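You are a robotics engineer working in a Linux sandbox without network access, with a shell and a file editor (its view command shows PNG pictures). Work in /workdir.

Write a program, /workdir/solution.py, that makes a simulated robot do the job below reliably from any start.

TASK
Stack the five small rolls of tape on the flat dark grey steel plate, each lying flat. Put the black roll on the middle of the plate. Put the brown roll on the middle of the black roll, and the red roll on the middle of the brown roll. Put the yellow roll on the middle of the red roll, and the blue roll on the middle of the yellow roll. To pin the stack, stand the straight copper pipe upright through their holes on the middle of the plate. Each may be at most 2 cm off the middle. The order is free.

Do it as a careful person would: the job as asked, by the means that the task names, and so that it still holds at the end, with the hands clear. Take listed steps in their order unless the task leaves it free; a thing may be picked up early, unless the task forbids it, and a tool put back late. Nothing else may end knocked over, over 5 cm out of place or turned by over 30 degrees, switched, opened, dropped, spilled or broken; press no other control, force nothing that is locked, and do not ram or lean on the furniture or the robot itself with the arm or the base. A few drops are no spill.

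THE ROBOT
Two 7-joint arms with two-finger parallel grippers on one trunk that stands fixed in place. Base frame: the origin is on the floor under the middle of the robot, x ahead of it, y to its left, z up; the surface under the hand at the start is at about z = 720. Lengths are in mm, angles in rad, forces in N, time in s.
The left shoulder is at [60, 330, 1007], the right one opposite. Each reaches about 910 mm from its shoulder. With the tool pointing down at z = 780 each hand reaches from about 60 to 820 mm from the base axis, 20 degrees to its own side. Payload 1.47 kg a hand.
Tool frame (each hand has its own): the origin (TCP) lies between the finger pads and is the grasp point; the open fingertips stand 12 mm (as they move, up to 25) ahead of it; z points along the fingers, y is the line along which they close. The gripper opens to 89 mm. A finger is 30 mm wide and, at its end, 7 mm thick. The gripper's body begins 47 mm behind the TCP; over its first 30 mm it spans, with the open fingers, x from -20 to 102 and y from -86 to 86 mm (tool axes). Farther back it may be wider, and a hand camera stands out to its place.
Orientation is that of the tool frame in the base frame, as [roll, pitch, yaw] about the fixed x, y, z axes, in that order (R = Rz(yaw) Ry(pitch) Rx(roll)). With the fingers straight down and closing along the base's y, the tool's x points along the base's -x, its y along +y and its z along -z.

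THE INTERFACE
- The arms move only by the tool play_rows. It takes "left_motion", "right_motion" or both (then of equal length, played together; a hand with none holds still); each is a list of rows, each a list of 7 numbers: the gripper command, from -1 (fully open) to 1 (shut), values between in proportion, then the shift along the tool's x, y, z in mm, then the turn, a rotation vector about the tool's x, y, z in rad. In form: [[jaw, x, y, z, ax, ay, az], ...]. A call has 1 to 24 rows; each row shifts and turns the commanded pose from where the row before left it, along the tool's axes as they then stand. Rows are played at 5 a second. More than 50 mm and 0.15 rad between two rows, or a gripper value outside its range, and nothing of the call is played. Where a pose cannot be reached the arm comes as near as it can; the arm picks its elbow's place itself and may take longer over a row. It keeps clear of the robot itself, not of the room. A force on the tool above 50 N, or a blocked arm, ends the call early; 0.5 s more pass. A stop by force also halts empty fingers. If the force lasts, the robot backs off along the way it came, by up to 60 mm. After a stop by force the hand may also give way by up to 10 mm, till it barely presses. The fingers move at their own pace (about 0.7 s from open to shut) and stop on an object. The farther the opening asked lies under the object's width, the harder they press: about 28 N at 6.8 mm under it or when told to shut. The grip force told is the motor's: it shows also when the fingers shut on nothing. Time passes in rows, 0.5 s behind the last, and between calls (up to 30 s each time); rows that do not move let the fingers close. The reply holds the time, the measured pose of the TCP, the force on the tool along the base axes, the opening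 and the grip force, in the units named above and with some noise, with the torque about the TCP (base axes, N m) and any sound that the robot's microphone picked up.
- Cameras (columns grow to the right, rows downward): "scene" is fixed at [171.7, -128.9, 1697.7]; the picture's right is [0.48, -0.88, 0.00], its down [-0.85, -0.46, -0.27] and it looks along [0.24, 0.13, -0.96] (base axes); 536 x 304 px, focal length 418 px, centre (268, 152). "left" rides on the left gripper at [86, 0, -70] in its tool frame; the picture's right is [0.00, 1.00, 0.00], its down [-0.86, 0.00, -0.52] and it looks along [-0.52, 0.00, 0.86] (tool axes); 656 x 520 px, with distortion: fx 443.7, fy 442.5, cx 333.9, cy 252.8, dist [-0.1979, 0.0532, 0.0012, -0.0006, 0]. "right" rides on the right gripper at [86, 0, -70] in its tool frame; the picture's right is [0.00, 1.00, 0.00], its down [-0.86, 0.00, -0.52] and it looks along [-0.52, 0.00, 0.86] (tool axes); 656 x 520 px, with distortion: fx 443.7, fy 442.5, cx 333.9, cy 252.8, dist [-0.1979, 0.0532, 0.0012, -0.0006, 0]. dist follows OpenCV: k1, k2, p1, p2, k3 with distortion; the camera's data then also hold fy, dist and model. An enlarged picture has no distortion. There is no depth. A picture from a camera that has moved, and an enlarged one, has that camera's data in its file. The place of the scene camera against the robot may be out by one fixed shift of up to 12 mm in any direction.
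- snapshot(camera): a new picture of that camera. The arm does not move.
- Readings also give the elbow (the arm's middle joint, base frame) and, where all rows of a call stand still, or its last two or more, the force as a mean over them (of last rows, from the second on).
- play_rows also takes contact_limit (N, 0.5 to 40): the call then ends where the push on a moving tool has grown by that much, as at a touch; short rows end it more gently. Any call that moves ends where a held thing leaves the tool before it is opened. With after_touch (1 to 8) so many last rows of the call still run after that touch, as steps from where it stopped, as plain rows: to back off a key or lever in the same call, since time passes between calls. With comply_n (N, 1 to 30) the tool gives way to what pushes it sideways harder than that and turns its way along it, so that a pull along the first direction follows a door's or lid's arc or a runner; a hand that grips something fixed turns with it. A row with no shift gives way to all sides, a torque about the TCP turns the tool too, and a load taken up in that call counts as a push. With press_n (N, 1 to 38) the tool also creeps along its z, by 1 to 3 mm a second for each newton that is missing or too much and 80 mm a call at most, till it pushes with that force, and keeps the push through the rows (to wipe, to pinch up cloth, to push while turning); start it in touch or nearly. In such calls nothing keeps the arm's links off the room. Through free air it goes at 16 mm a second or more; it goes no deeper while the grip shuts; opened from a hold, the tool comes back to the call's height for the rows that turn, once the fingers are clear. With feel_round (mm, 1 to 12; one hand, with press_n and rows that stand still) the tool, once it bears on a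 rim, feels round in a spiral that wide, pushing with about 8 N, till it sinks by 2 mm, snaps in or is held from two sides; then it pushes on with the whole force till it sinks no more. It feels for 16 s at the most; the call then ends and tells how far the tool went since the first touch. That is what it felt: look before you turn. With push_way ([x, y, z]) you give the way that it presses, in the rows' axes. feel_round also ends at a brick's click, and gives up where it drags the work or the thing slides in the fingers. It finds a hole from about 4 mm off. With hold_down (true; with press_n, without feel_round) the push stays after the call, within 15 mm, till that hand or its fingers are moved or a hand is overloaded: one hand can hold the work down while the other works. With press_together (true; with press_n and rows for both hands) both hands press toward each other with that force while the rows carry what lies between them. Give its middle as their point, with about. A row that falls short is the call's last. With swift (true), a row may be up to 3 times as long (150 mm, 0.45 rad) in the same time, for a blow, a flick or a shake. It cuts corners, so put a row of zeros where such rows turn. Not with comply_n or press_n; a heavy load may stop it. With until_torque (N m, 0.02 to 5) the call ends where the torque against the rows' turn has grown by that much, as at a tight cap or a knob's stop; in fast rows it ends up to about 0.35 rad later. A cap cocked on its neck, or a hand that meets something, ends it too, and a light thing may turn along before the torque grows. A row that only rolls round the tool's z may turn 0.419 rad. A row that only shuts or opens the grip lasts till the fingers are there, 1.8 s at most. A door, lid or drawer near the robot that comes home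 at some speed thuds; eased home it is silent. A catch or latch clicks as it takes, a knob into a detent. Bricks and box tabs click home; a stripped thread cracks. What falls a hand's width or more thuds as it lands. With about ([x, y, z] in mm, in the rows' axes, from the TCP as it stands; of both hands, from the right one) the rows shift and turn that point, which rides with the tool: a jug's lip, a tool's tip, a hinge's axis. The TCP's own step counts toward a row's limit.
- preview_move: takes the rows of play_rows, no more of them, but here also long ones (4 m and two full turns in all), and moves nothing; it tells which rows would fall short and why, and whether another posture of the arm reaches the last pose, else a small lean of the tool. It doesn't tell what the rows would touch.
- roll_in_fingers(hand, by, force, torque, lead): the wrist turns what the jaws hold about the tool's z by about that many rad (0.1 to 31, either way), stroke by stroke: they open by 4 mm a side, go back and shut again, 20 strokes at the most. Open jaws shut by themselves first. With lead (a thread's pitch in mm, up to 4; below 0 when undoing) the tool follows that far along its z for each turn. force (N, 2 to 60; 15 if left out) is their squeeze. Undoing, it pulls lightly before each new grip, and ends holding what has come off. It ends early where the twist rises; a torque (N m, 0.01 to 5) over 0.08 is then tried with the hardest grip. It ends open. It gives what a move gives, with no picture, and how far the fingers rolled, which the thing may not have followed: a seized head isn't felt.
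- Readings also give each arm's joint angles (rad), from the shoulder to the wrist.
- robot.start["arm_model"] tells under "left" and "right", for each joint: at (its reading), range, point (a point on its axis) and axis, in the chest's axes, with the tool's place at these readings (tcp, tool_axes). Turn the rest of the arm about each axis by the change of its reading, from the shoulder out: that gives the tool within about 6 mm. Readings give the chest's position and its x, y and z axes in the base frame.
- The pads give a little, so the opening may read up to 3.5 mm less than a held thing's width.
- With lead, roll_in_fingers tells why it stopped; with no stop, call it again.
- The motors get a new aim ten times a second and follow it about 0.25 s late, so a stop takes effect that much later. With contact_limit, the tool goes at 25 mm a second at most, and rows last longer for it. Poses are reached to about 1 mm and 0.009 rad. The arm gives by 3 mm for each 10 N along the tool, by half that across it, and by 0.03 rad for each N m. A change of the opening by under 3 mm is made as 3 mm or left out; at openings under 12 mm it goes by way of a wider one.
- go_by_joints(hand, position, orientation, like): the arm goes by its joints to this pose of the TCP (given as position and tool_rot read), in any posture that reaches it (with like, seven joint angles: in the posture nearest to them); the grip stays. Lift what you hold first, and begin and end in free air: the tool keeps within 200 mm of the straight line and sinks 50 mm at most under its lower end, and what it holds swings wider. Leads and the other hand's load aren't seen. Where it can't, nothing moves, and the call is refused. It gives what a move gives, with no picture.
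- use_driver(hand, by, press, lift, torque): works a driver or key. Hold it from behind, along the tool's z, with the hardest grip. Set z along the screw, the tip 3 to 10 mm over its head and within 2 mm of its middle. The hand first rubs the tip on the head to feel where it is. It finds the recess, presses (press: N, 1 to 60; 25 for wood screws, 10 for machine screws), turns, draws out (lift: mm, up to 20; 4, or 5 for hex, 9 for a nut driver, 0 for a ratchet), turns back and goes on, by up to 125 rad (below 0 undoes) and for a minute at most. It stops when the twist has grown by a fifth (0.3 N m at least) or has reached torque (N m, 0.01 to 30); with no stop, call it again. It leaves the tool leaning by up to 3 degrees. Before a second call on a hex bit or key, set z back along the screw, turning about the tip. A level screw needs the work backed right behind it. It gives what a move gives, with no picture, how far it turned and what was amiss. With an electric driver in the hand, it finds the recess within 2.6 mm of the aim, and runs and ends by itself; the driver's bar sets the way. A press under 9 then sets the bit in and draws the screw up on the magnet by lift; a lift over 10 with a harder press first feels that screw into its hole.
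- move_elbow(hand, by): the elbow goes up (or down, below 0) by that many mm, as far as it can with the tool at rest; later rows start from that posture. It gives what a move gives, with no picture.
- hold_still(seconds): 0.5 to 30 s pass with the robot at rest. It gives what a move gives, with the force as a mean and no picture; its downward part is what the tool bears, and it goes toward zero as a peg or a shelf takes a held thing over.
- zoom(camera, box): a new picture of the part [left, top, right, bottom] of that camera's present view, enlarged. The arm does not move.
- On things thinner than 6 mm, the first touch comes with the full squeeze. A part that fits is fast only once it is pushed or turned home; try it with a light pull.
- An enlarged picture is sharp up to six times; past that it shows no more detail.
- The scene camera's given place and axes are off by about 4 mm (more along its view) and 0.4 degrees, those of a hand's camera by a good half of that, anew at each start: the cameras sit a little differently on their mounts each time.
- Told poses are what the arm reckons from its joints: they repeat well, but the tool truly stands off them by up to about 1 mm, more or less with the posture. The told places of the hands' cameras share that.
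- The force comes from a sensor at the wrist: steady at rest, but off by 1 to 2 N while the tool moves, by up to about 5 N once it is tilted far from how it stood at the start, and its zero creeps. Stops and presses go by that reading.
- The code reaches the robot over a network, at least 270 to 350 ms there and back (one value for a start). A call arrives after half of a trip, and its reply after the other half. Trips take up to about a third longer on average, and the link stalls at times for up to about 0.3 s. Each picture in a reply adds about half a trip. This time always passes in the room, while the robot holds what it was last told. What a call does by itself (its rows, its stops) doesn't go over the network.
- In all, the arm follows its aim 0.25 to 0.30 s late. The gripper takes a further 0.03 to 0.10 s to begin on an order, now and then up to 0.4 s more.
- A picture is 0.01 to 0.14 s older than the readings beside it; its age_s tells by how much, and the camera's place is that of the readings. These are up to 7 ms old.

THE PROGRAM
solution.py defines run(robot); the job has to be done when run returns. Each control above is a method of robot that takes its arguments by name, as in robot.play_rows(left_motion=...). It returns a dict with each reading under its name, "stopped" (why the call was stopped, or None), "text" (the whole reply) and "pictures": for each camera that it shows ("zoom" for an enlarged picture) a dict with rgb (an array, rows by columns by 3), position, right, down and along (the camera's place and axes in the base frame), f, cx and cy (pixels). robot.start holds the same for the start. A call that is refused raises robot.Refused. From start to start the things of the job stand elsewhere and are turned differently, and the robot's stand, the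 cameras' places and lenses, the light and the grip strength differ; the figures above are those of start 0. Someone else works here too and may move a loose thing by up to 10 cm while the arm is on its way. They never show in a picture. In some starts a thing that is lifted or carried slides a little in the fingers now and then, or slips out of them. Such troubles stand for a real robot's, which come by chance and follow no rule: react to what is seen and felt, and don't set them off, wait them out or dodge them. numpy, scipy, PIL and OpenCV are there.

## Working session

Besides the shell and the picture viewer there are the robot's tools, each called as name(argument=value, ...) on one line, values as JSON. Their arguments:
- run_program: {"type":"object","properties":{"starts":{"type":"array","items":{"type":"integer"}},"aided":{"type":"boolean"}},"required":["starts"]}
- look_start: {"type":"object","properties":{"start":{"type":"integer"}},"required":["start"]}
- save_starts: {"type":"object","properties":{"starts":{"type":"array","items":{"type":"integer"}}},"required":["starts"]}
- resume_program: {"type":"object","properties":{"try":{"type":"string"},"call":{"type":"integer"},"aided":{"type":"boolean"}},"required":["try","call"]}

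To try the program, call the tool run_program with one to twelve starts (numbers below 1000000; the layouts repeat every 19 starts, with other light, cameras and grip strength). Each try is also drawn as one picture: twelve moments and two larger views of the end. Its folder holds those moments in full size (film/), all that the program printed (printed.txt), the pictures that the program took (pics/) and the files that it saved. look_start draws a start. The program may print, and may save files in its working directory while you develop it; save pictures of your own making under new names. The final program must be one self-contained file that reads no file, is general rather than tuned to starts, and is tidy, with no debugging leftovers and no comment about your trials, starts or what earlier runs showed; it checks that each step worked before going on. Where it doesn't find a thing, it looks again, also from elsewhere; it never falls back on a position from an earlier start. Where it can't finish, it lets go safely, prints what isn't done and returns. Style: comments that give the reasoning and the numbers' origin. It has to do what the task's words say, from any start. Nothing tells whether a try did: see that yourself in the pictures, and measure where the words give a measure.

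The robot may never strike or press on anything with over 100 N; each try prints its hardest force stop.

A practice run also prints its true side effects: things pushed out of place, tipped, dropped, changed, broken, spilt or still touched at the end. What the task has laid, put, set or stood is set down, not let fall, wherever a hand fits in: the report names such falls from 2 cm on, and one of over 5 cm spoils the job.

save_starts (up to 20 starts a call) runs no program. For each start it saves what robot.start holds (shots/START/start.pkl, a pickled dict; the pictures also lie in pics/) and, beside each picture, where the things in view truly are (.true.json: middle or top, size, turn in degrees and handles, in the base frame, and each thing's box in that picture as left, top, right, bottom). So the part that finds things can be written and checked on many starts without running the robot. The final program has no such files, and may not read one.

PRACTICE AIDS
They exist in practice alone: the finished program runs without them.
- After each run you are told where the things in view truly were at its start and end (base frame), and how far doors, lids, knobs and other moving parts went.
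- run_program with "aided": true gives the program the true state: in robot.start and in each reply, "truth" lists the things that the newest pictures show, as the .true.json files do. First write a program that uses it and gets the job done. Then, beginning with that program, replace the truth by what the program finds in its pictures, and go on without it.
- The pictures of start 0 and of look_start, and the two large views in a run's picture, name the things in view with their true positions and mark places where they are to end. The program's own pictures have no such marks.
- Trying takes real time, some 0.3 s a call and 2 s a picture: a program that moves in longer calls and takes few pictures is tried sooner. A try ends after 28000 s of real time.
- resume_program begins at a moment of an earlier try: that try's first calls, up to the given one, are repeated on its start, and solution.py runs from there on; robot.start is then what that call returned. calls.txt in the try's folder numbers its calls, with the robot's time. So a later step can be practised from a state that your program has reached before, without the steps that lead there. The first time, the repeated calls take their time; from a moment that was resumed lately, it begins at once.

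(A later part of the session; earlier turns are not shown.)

run_program(starts=[100,101,102,103,104,105,106,107,108,109])

```text
start 100: the program ran to its end; ended at 679 s after 330 calls; force stops 0; side effects: none; picture: runs/012_start100/film.png
truly, at the start (base frame, mm): insulating tape middle [428.0, -317.0, 729.0], turned 80.0 degrees; steel wall plate middle [645.0, 5.0, 726.0], turned 151.0 degrees; insulating tape middle [657.0, 192.0, 729.0], turned 26.0 degrees; insulating tape middle [518.0, -218.0, 729.0], turned -101.0 degrees; insulating tape middle [541.0, 151.0, 729.0], turned 74.0 degrees; insulating tape middle [433.0, -173.0, 729.0], turned 71.0 degrees; copper joint middle [393.0, 70.0, 731.0], turned -90.0 degrees; additive bottle middle [539.0, -381.0, 805.0], turned -132.0 degrees; flux tin middle [710.0, -280.0, 835.0], turned -130.0 degrees; small carton middle [710.0, -283.0, 760.0], turned -110.0 degrees; duct tape middle [480.0, -20.0, 743.0], turned -125.0 degrees; brass elbow middle [395.0, -70.0, 735.0], turned -134.0 degrees; large brass nipple middle [420.0, 245.0, 745.0], turned -30.0 degrees; additive bottle middle [449.0, -471.0, 805.0], turned -132.0 degrees; large waste socket middle [570.0, 270.0, 768.0], turned -152.0 degrees; medium brass nipple middle [480.0, 270.0, 740.0], turned 10.0 degrees
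truly, at the end (base frame, mm): insulating tape middle [645.0, 5.0, 741.0], turned 98.0 degrees; steel wall plate middle [645.0, 5.0, 726.0], turned 151.0 degrees; insulating tape middle [646.0, 5.0, 759.0], turned -74.0 degrees; insulating tape middle [646.0, 5.0, 777.0], turned -91.0 degrees; insulating tape middle [646.0, 5.0, 796.0], turned 33.0 degrees; insulating tape middle [647.0, 5.0, 814.0], turned 95.0 degrees; copper joint middle [646.0, 4.0, 792.0], turned -105.0 degrees; additive bottle middle [539.0, -381.0, 805.0], turned -132.0 degrees; additive bottle middle [449.0, -471.0, 805.0], turned -132.0 degrees; large brass nipple middle [390.0, 335.0, 745.0], turned -70.0 degrees; large brass nipple middle [400.0, 290.0, 745.0], turned -50.0 degrees; medium brass nipple middle [460.0, 320.0, 740.0], turned -10.0 degrees; large waste socket middle [570.0, 270.0, 768.0], turned -152.0 degrees; medium brass nipple middle [400.0, 375.0, 740.0], turned -90.0 degrees; large brass nipple middle [420.0, 245.0, 745.0], turned -30.0 degrees; paper tape middle [650.0, 430.0, 831.0], turned -152.0 degrees
Setback: the red roll isn't held as it should be
Setback: the blue roll isn't held as it should be
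Setback: the pipe isn't held as it should be
Done: five rolls stacked and pinned.

start 101: the program ran to its end; ended at 465 s after 217 calls; force stops 0; side effects: none; picture: runs/012_start101/film.png
truly, at the start (base frame, mm): insulating tape middle [498.0, -168.0, 729.0], turned 174.0 degrees; steel wall plate middle [630.0, -45.0, 726.0], turned -90.0 degrees; insulating tape middle [672.0, 172.0, 729.0], turned -118.0 degrees; insulating tape middle [592.0, -249.0, 729.0], turned -136.0 degrees; insulating tape middle [563.0, 107.0, 729.0], turned -83.0 degrees; insulating tape middle [412.0, -163.0, 729.0], turned -120.0 degrees; copper joint middle [393.0, 70.0, 731.0], turned -90.0 degrees; large waste socket middle [570.0, 270.0, 768.0], turned -152.0 degrees; medium brass nipple middle [480.0, 270.0, 740.0], turned 10.0 degrees; large brass nipple middle [420.0, 245.0, 745.0], turned -30.0 degrees; large brass nipple middle [400.0, 290.0, 745.0], turned -50.0 degrees; medium brass nipple middle [460.0, 320.0, 740.0], turned -10.0 degrees; large brass nipple middle [390.0, 335.0, 745.0], turned -70.0 degrees; additive bottle middle [539.0, -381.0, 805.0], turned -132.0 degrees; medium brass nipple middle [400.0, 375.0, 740.0], turned -90.0 degrees; duct tape middle [480.0, -20.0, 743.0], turned -125.0 degrees
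truly, at the end (base frame, mm): insulating tape middle [631.0, -44.0, 741.0], turned -173.0 degrees; steel wall plate middle [630.0, -45.0, 726.0], turned -90.0 degrees; insulating tape middle [632.0, -44.0, 759.0], turned -135.0 degrees; insulating tape middle [632.0, -43.0, 777.0], turned -49.0 degrees; insulating tape middle [633.0, -44.0, 796.0], turned -87.0 degrees; insulating tape middle [632.0, -44.0, 814.0], turned -123.0 degrees; copper joint middle [633.0, -46.0, 792.0], turned -17.0 degrees; additive bottle middle [539.0, -381.0, 805.0], turned -132.0 degrees; additive bottle middle [449.0, -471.0, 805.0], turned -132.0 degrees; large brass nipple middle [390.0, 335.0, 745.0], turned -70.0 degrees; large brass nipple middle [400.0, 290.0, 745.0], turned -50.0 degrees; medium brass nipple middle [460.0, 320.0, 740.0], turned -10.0 degrees; large waste socket middle [570.0, 270.0, 768.0], turned -152.0 degrees; medium brass nipple middle [400.0, 375.0, 740.0], turned -90.0 degrees; large brass nipple middle [420.0, 245.0, 745.0], turned -30.0 degrees; medium brass nipple middle [480.0, 270.0, 740.0], turned 10.0 degrees
Setback: the pipe isn't held as it should be
Done: five rolls stacked and pinned.

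start 102: the program ran to its end; ended at 359 s after 175 calls; force stops 0; side effects: none; picture: runs/012_start102/film.png
truly, at the start (base frame, mm): insulating tape middle [340.0, -280.0, 729.0], turned 39.0 degrees; steel wall plate middle [610.0, -30.0, 726.0], turned 72.0 degrees; insulating tape middle [649.0, 107.0, 729.0], turned 15.0 degrees; insulating tape middle [551.0, -246.0, 729.0], turned -170.0 degrees; insulating tape middle [486.0, 180.0, 729.0], turned 150.0 degrees; insulating tape middle [363.0, -166.0, 729.0], turned 34.0 degrees; copper joint middle [343.0, 70.0, 731.0], turned -90.0 degrees; large waste socket middle [520.0, 270.0, 768.0], turned -152.0 degrees; flux tin middle [660.0, -280.0, 835.0], turned -130.0 degrees; additive bottle middle [489.0, -381.0, 805.0], turned -132.0 degrees; gas cartridge middle [780.0, 180.0, 822.0], turned -120.0 degrees; paper tape middle [600.0, 430.0, 831.0], turned -152.0 degrees; small carton middle [600.0, 427.0, 808.0], turned -140.0 degrees; small carton middle [660.0, -283.0, 760.0], turned -110.0 degrees; medium brass nipple middle [430.0, 270.0, 740.0], turned 10.0 degrees; small carton middle [600.0, 430.0, 782.0], turned -144.0 degrees
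truly, at the end (base frame, mm): insulating tape middle [611.0, -29.0, 741.0], turned 59.0 degrees; steel wall plate middle [610.0, -30.0, 726.0], turned 72.0 degrees; insulating tape middle [612.0, -30.0, 759.0], turned 14.0 degrees; insulating tape middle [613.0, -29.0, 777.0], turned -90.0 degrees; insulating tape middle [612.0, -31.0, 796.0], turned 130.0 degrees; insulating tape middle [612.0, -31.0, 814.0], turned 33.0 degrees; copper joint middle [611.0, -30.0, 792.0], turned 179.0 degrees; additive bottle middle [489.0, -381.0, 805.0], turned -132.0 degrees; additive bottle middle [399.0, -471.0, 805.0], turned -132.0 degrees; large waste socket middle [520.0, 270.0, 768.0], turned -152.0 degrees; flux tin middle [660.0, -280.0, 835.0], turned -130.0 degrees; medium brass nipple middle [410.0, 320.0, 740.0], turned -10.0 degrees; medium brass nipple middle [430.0, 270.0, 740.0], turned 10.0 degrees; large brass nipple middle [350.0, 290.0, 745.0], turned -50.0 degrees; large brass nipple middle [340.0, 335.0, 745.0], turned -70.0 degrees; large brass nipple middle [370.0, 245.0, 745.0], turned -30.0 degrees
Done: five rolls stacked and pinned.

start 103: the program ran to its end; ended at 356 s after 170 calls; force stops 0; side effects: none; picture: runs/012_start103/film.png
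truly, at the start (base frame, mm): insulating tape middle [356.0, -324.0, 729.0], turned -102.0 degrees; steel wall plate middle [570.0, 57.0, 726.0], turned -89.0 degrees; insulating tape middle [643.0, 185.0, 729.0], turned 151.0 degrees; insulating tape middle [539.0, -229.0, 729.0], turned -179.0 degrees; insulating tape middle [557.0, 176.0, 729.0], turned -9.0 degrees; insulating tape middle [414.0, -189.0, 729.0], turned 122.0 degrees; copper joint middle [343.0, 70.0, 731.0], turned -90.0 degrees; flux tin middle [660.0, -280.0, 835.0], turned -130.0 degrees; small carton middle [660.0, -283.0, 760.0], turned -110.0 degrees; additive bottle middle [489.0, -381.0, 805.0], turned -132.0 degrees; large waste socket middle [520.0, 270.0, 768.0], turned -152.0 degrees; medium brass nipple middle [430.0, 270.0, 740.0], turned 10.0 degrees; large brass nipple middle [370.0, 245.0, 745.0], turned -30.0 degrees; spray can middle [660.0, -505.0, 840.0], turned -135.0 degrees; solder tin middle [800.0, -280.0, 785.0], turned -152.0 degrees; medium brass nipple middle [410.0, 320.0, 740.0], turned -10.0 degrees
truly, at the end (base frame, mm): insulating tape middle [571.0, 58.0, 741.0], turned -72.0 degrees; steel wall plate middle [570.0, 57.0, 726.0], turned -89.0 degrees; insulating tape middle [571.0, 58.0, 759.0], turned 101.0 degrees; insulating tape middle [571.0, 59.0, 777.0], turned -159.0 degrees; insulating tape middle [571.0, 59.0, 796.0], turned -28.0 degrees; insulating tape middle [570.0, 59.0, 814.0], turned 141.0 degrees; copper joint middle [573.0, 58.0, 792.0], turned -173.0 degrees; additive bottle middle [489.0, -381.0, 805.0], turned -132.0 degrees; paper tape middle [600.0, 430.0, 831.0], turned -152.0 degrees; additive bottle middle [399.0, -471.0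, 805.0], turned -132.0 degrees; large waste socket middle [520.0, 270.0, 768.0], turned -152.0 degrees; small carton middle [600.0, 427.0, 808.0], turned -140.0 degrees; flux tin middle [660.0, -280.0, 835.0], turned -130.0 degrees; medium brass nipple middle [410.0, 320.0, 740.0], turned -10.0 degrees; medium brass nipple middle [430.0, 270.0, 740.0], turned 10.0 degrees; large brass nipple middle [350.0, 290.0, 745.0], turned -50.0 degrees
Done: five rolls stacked and pinned.

start 104: the program ran to its end; ended at 342 s after 163 calls; force stops 0; side effects: none; picture: runs/012_start104/film.png
truly, at the start (base frame, mm): insulating tape middle [392.0, -328.0, 729.0], turned 126.0 degrees; steel wall plate middle [659.0, -62.0, 726.0], turned -95.0 degrees; insulating tape middle [687.0, 93.0, 729.0], turned -159.0 degrees; insulating tape middle [677.0, -396.0, 729.0], turned -85.0 degrees; insulating tape middle [659.0, 216.0, 729.0], turned -44.0 degrees; insulating tape middle [432.0, -235.0, 729.0], turned -21.0 degrees; copper joint middle [393.0, 70.0, 731.0], turned -90.0 degrees; additive bottle middle [539.0, -381.0, 805.0], turned -132.0 degrees; additive bottle middle [449.0, -471.0, 805.0], turned -132.0 degrees; large brass nipple middle [420.0, 245.0, 745.0], turned -30.0 degrees; duct tape middle [480.0, -20.0, 743.0], turned -125.0 degrees; large waste socket middle [570.0, 270.0, 768.0], turned -152.0 degrees; medium brass nipple middle [480.0, 270.0, 740.0], turned 10.0 degrees; large brass nipple middle [400.0, 290.0, 745.0], turned -50.0 degrees; flux tin middle [710.0, -280.0, 835.0], turned -130.0 degrees; medium brass nipple middle [460.0, 320.0, 740.0], turned -10.0 degrees
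truly, at the end (base frame, mm): insulating tape middle [658.0, -61.0, 741.0], turned 147.0 degrees; steel wall plate middle [659.0, -62.0, 726.0], turned -95.0 degrees; insulating tape middle [659.0, -62.0, 759.0], turned -168.0 degrees; insulating tape middle [659.0, -62.0, 777.0], turned 45.0 degrees; insulating tape middle [660.0, -62.0, 796.0], turned -164.0 degrees; insulating tape middle [658.0, -61.0, 814.0], turned -11.0 degrees; copper joint middle [660.0, -60.0, 792.0], turned 160.0 degrees; additive bottle middle [539.0, -381.0, 805.0], turned -132.0 degrees; additive bottle middle [449.0, -471.0, 805.0], turned -132.0 degrees; large brass nipple middle [390.0, 335.0, 745.0], turned -70.0 degrees; large brass nipple middle [400.0, 290.0, 745.0], turned -50.0 degrees; medium brass nipple middle [460.0, 320.0, 740.0], turned -10.0 degrees; large waste socket middle [570.0, 270.0, 768.0], turned -152.0 degrees; paper tape middle [650.0, 430.0, 831.0], turned -152.0 degrees; medium brass nipple middle [400.0, 375.0, 740.0], turned -90.0 degrees; large brass nipple middle [420.0, 245.0, 745.0], turned -30.0 degrees
Done: five rolls stacked and pinned.

start 105: the program ran to its end; ended at 356 s after 165 calls; force stops 0; side effects: none; picture: runs/012_start105/film.png
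truly, at the start (base frame, mm): insulating tape middle [432.0, -382.0, 729.0], turned -156.0 degrees; steel wall plate middle [693.0, -72.0, 726.0], turned 33.0 degrees; insulating tape middle [711.0, 143.0, 729.0], turned 9.0 degrees; insulating tape middle [610.0, -293.0, 729.0], turned -146.0 degrees; insulating tape middle [547.0, 88.0, 729.0], turned -6.0 degrees; insulating tape middle [447.0, -230.0, 729.0], turned -133.0 degrees; copper joint middle [443.0, 20.0, 731.0], turned -90.0 degrees; additive bottle middle [589.0, -431.0, 805.0], turned -132.0 degrees; large waste socket middle [620.0, 220.0, 768.0], turned -152.0 degrees; flux tin middle [760.0, -330.0, 835.0], turned -130.0 degrees; medium brass nipple middle [530.0, 220.0, 740.0], turned 10.0 degrees; additive bottle middle [499.0, -521.0, 805.0], turned -132.0 degrees; large brass nipple middle [470.0, 195.0, 745.0], turned -30.0 degrees; medium brass nipple middle [510.0, 270.0, 740.0], turned -10.0 degrees; large brass nipple middle [450.0, 240.0, 745.0], turned -50.0 degrees; small carton middle [760.0, -333.0, 760.0], turned -110.0 degrees
truly, at the end (base frame, mm): insulating tape middle [693.0, -72.0, 741.0], turned -127.0 degrees; steel wall plate middle [693.0, -72.0, 726.0], turned 33.0 degrees; insulating tape middle [695.0, -72.0, 759.0], turned -90.0 degrees; insulating tape middle [695.0, -72.0, 777.0], turned -77.0 degrees; insulating tape middle [695.0, -72.0, 796.0], turned -26.0 degrees; insulating tape middle [694.0, -72.0, 814.0], turned -123.0 degrees; copper joint middle [696.0, -73.0, 792.0], turned 172.0 degrees; large brass nipple middle [440.0, 285.0, 745.0], turned -70.0 degrees; medium brass nipple middle [450.0, 325.0, 740.0], turned -90.0 degrees; additive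 bottle middle [589.0, -431.0, 805.0], turned -132.0 degrees; large brass nipple middle [450.0, 240.0, 745.0], turned -50.0 degrees; additive bottle middle [499.0, -521.0, 805.0], turned -132.0 degrees; medium brass nipple middle [510.0, 270.0, 740.0], turned -10.0 degrees; small carton middle [490.0, 434.0, 746.0], turned -94.0 degrees; large brass nipple middle [470.0, 195.0, 745.0], turned -30.0 degrees; medium brass nipple middle [530.0, 220.0, 740.0], turned 10.0 degrees
Done: five rolls stacked and pinned.

start 106: the program ran to its end; ended at 375 s after 179 calls; force stops 0; side effects: none; picture: runs/012_start106/film.png
truly, at the start (base frame, mm): insulating tape middle [391.0, -277.0, 729.0], turned 60.0 degrees; steel wall plate middle [668.0, -9.0, 726.0], turned 78.0 degrees; insulating tape middle [712.0, 175.0, 729.0], turned -170.0 degrees; insulating tape middle [510.0, -233.0, 729.0], turned 15.0 degrees; insulating tape middle [485.0, 138.0, 729.0], turned 21.0 degrees; insulating tape middle [525.0, -136.0, 729.0], turned 174.0 degrees; copper joint middle [393.0, 70.0, 731.0], turned -90.0 degrees; large waste socket middle [570.0, 270.0, 768.0], turned -152.0 degrees; medium brass nipple middle [480.0, 270.0, 740.0], turned 10.0 degrees; large brass nipple middle [420.0, 245.0, 745.0], turned -30.0 degrees; large brass nipple middle [400.0, 290.0, 745.0], turned -50.0 degrees; medium brass nipple middle [460.0, 320.0, 740.0], turned -10.0 degrees; large brass nipple middle [390.0, 335.0, 745.0], turned -70.0 degrees; medium brass nipple middle [400.0, 375.0, 740.0], turned -90.0 degrees; duct tape middle [480.0, -20.0, 743.0], turned -125.0 degrees; paper tape middle [650.0, 430.0, 831.0], turned -152.0 degrees
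truly, at the end (base frame, mm): insulating tape middle [668.0, -10.0, 741.0], turned 80.0 degrees; steel wall plate middle [668.0, -9.0, 726.0], turned 78.0 degrees; insulating tape middle [668.0, -10.0, 759.0], turned 141.0 degrees; insulating tape middle [669.0, -10.0, 777.0], turned 76.0 degrees; insulating tape middle [669.0, -10.0, 796.0], turned 1.0 degrees; insulating tape middle [670.0, -10.0, 814.0], turned 174.0 degrees; copper joint middle [672.0, -10.0, 792.0], turned 178.0 degrees; additive bottle middle [539.0, -381.0, 805.0], turned -132.0 degrees; additive bottle middle [449.0, -471.0, 805.0], turned -132.0 degrees; large brass nipple middle [390.0, 335.0, 745.0], turned -70.0 degrees; large brass nipple middle [400.0, 290.0, 745.0], turned -50.0 degrees; medium brass nipple middle [460.0, 320.0, 740.0], turned -10.0 degrees; large waste socket middle [570.0, 270.0, 768.0], turned -152.0 degrees; medium brass nipple middle [400.0, 375.0, 740.0], turned -90.0 degrees; large brass nipple middle [420.0, 245.0, 745.0], turned -30.0 degrees; paper tape middle [650.0, 430.0, 831.0], turned -152.0 degrees
Done: five rolls stacked and pinned.

start 107: the program ran to its end; ended at 372 s after 172 calls; force stops 0; side effects: none; picture: runs/012_start107/film.png
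truly, at the start (base frame, mm): insulating tape middle [362.0, -327.0, 729.0], turned -134.0 degrees; steel wall plate middle [603.0, 5.0, 726.0], turned -7.0 degrees; insulating tape middle [578.0, 182.0, 729.0], turned -32.0 degrees; insulating tape middle [457.0, -216.0, 729.0], turned -13.0 degrees; insulating tape middle [472.0, 163.0, 729.0], turned 71.0 degrees; insulating tape middle [327.0, -162.0, 729.0], turned 153.0 degrees; copper joint middle [343.0, 70.0, 731.0], turned -90.0 degrees; large waste socket middle [520.0, 270.0, 768.0], turned -152.0 degrees; medium brass nipple middle [430.0, 270.0, 740.0], turned 10.0 degrees; additive bottle middle [489.0, -381.0, 805.0], turned -132.0 degrees; large brass nipple middle [370.0, 245.0, 745.0], turned -30.0 degrees; flux tin middle [660.0, -280.0, 835.0], turned -130.0 degrees; medium brass nipple middle [410.0, 320.0, 740.0], turned -10.0 degrees; large brass nipple middle [350.0, 290.0, 745.0], turned -50.0 degrees; duct tape middle [430.0, -20.0, 743.0], turned -125.0 degrees; paper tape middle [600.0, 430.0, 831.0], turned -152.0 degrees
truly, at the end (base frame, mm): insulating tape middle [604.0, 6.0, 741.0], turned -123.0 degrees; steel wall plate middle [603.0, 5.0, 726.0], turned -7.0 degrees; insulating tape middle [604.0, 6.0, 759.0], turned -71.0 degrees; insulating tape middle [604.0, 7.0, 777.0], turned -2.0 degrees; insulating tape middle [605.0, 6.0, 796.0], turned 76.0 degrees; insulating tape middle [606.0, 6.0, 814.0], turned -177.0 degrees; copper joint middle [604.0, 5.0, 792.0], turned -179.0 degrees; additive bottle middle [489.0, -381.0, 805.0], turned -132.0 degrees; paper tape middle [600.0, 430.0, 831.0], turned -152.0 degrees; additive bottle middle [399.0, -471.0, 805.0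], turned -132.0 degrees; large waste socket middle [520.0, 270.0, 768.0], turned -152.0 degrees; small carton middle [600.0, 427.0, 808.0], turned -140.0 degrees; flux tin middle [660.0, -280.0, 835.0], turned -130.0 degrees; medium brass nipple middle [410.0, 320.0, 740.0], turned -10.0 degrees; medium brass nipple middle [430.0, 270.0, 740.0], turned 10.0 degrees; large brass nipple middle [350.0, 290.0, 745.0], turned -50.0 degrees
Done: five rolls stacked and pinned.

start 108: the program ran to its end; ended at 382 s after 172 calls; force stops 0; side effects: none; picture: runs/012_start108/film.png
truly, at the start (base frame, mm): insulating tape middle [382.0, -335.0, 729.0], turned 13.0 degrees; steel wall plate middle [644.0, -75.0, 726.0], turned -13.0 degrees; insulating tape middle [665.0, 192.0, 729.0], turned -36.0 degrees; insulating tape middle [550.0, -230.0, 729.0], turned -158.0 degrees; insulating tape middle [541.0, 146.0, 729.0], turned 53.0 degrees; insulating tape middle [429.0, -242.0, 729.0], turned -66.0 degrees; copper joint middle [393.0, 70.0, 731.0], turned -90.0 degrees; additive bottle middle [539.0, -381.0, 805.0], turned -132.0 degrees; additive bottle middle [449.0, -471.0, 805.0], turned -132.0 degrees; flux tin middle [710.0, -280.0, 835.0], turned -130.0 degrees; small carton middle [710.0, -283.0, 760.0], turned -110.0 degrees; large brass nipple middle [420.0, 245.0, 745.0], turned -30.0 degrees; duct tape middle [480.0, -20.0, 743.0], turned -125.0 degrees; large waste socket middle [570.0, 270.0, 768.0], turned -152.0 degrees; medium brass nipple middle [480.0, 270.0, 740.0], turned 10.0 degrees; brass elbow middle [395.0, -70.0, 735.0], turned -134.0 degrees
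truly, at the end (base frame, mm): insulating tape middle [645.0, -74.0, 741.0], turned 33.0 degrees; steel wall plate middle [644.0, -75.0, 726.0], turned -13.0 degrees; insulating tape middle [645.0, -75.0, 759.0], turned -136.0 degrees; insulating tape middle [646.0, -74.0, 777.0], turned -91.0 degrees; insulating tape middle [647.0, -75.0, 796.0], turned 23.0 degrees; insulating tape middle [644.0, -73.0, 814.0], turned -57.0 degrees; copper joint middle [648.0, -74.0, 792.0], turned 159.0 degrees; additive bottle middle [539.0, -381.0, 805.0], turned -132.0 degrees; additive bottle middle [449.0, -471.0, 805.0], turned -132.0 degrees; large brass nipple middle [390.0, 335.0, 745.0], turned -70.0 degrees; large brass nipple middle [400.0, 290.0, 745.0], turned -50.0 degrees; medium brass nipple middle [460.0, 320.0, 740.0], turned -10.0 degrees; large waste socket middle [570.0, 270.0, 768.0], turned -152.0 degrees; medium brass nipple middle [400.0, 375.0, 740.0], turned -90.0 degrees; large brass nipple middle [420.0, 245.0, 745.0], turned -30.0 degrees; medium brass nipple middle [480.0, 270.0, 740.0], turned 10.0 degrees
Done: five rolls stacked and pinned.

start 109: the program ran to its end; ended at 467 s after 225 calls; force stops 0; side effects: none; picture: runs/012_start109/film.png
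truly, at the start (base frame, mm): insulating tape middle [341.0, -283.0, 729.0], turned -63.0 degrees; steel wall plate middle [580.0, -45.0, 726.0], turned -90.0 degrees; insulating tape middle [641.0, 148.0, 729.0], turned -126.0 degrees; insulating tape middle [471.0, -192.0, 729.0], turned -109.0 degrees; insulating tape middle [456.0, 169.0, 729.0], turned 122.0 degrees; insulating tape middle [332.0, -195.0, 729.0], turned 10.0 degrees; copper joint middle [343.0, 70.0, 731.0], turned -90.0 degrees; flux tin middle [660.0, -280.0, 835.0], turned -130.0 degrees; additive bottle middle [489.0, -381.0, 805.0], turned -132.0 degrees; large waste socket middle [520.0, 270.0, 768.0], turned -152.0 degrees; small carton middle [660.0, -283.0, 760.0], turned -110.0 degrees; duct tape middle [430.0, -20.0, 743.0], turned -125.0 degrees; brass elbow middle [345.0, -70.0, 735.0], turned -134.0 degrees; medium brass nipple middle [430.0, 270.0, 740.0], turned 10.0 degrees; gas cartridge middle [780.0, 180.0, 822.0], turned -120.0 degrees; large brass nipple middle [370.0, 245.0, 745.0], turned -30.0 degrees
truly, at the end (base frame, mm): insulating tape middle [580.0, -45.0, 741.0], turned -30.0 degrees; steel wall plate middle [580.0, -45.0, 726.0], turned -90.0 degrees; insulating tape middle [581.0, -46.0, 759.0], turned -146.0 degrees; insulating tape middle [581.0, -45.0, 777.0], turned -99.0 degrees; insulating tape middle [582.0, -46.0, 796.0], turned 113.0 degrees; insulating tape middle [582.0, -46.0, 814.0], turned 30.0 degrees; copper joint middle [581.0, -45.0, 792.0], turned -47.0 degrees; additive bottle middle [489.0, -381.0, 805.0], turned -132.0 degrees; additive bottle middle [399.0, -471.0, 805.0], turned -132.0 degrees; large waste socket middle [520.0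, 270.0, 768.0], turned -152.0 degrees; small carton middle [600.0, 427.0, 808.0], turned -140.0 degrees; flux tin middle [660.0, -280.0, 835.0], turned -130.0 degrees; medium brass nipple middle [410.0, 320.0, 740.0], turned -10.0 degrees; medium brass nipple middle [430.0, 270.0, 740.0], turned 10.0 degrees; large brass nipple middle [350.0, 290.0, 745.0], turned -50.0 degrees; large brass nipple middle [340.0, 335.0, 745.0], turned -70.0 degrees
Setback: the pipe isn't held as it should be
Done: five rolls stacked and pinned.
```

View /workdir/runs/012_start100/film.png

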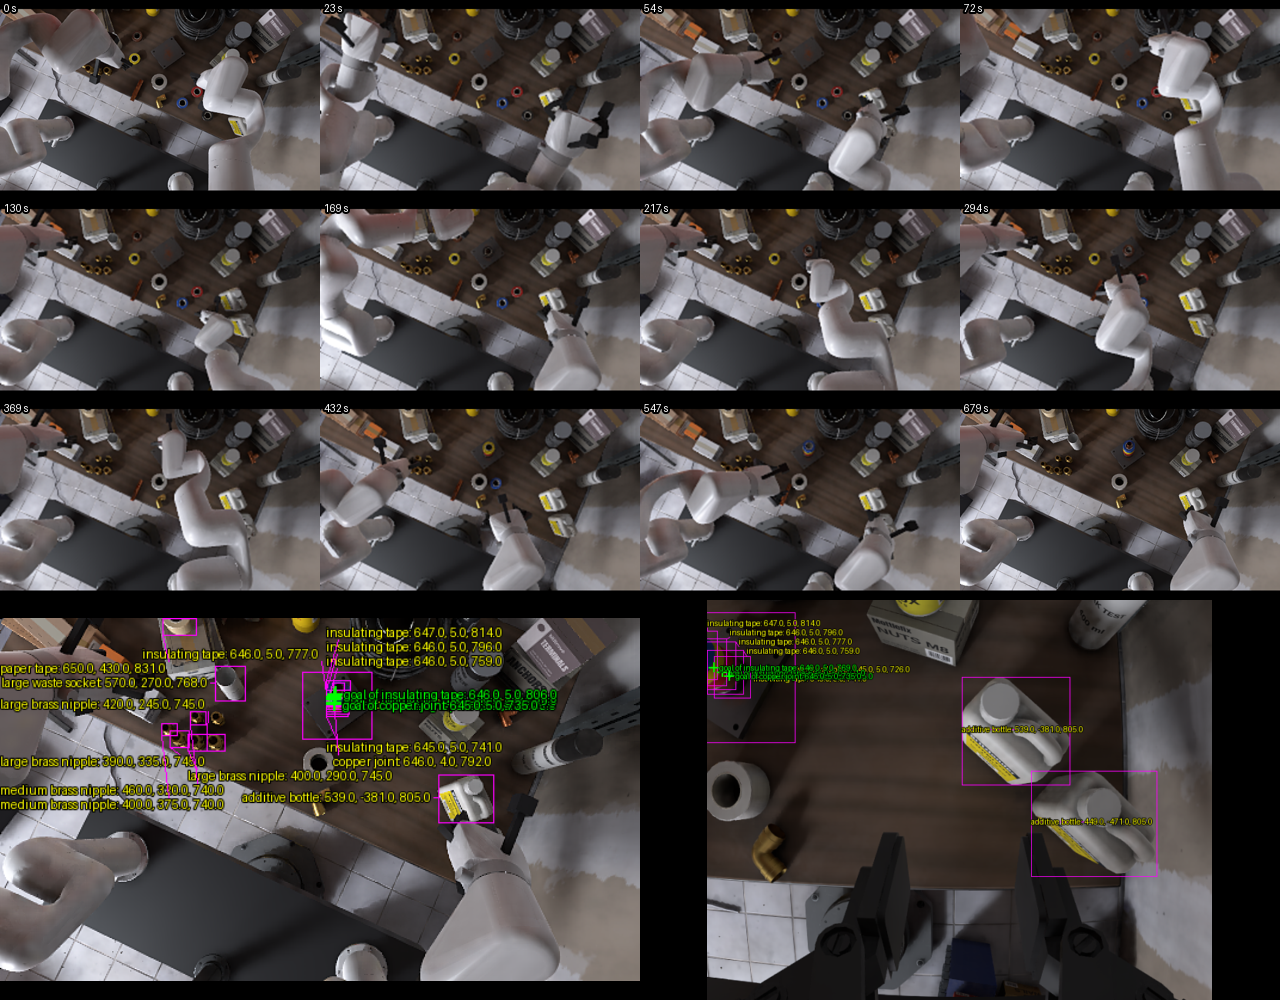

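```bash
cd /workdir; ls runs/012_start100 | head; for s in 100 101 109; do echo "== $s"; grep -n -i -B1 'left the tool' runs/012_start$s/calls.txt | cut -c1-260; done; sed -n 100,103p runs/012_start100/calls.txt | cut -c1-250
```

```text
calls.txt
film
film.png
pics
printed.txt
solution.py
== 100
== 101
== 109
100 185.7 s play_rows
101 186.0 s snapshot
102 189.1 s play_rows
103 190.3 s play_rows
```

```bash
cd /workdir; python3 - <<'EOF'
import glob,cv2,numpy as np
ims=[]
for s in range(100,110):
    f=sorted(glob.glob(f'runs/012_start{s}/pics/*.png'))[-1]
    ims.append(cv2.resize(cv2.imread(f)[90:430,190:480],None,fx=0.85,fy=0.85,interpolation=cv2.INTER_AREA))
cv2.imwrite('pics/ends.png',np.vstack([np.hstack(ims[:5]),np.hstack(ims[5:])]))
EOF
```

```text
(no output)
```

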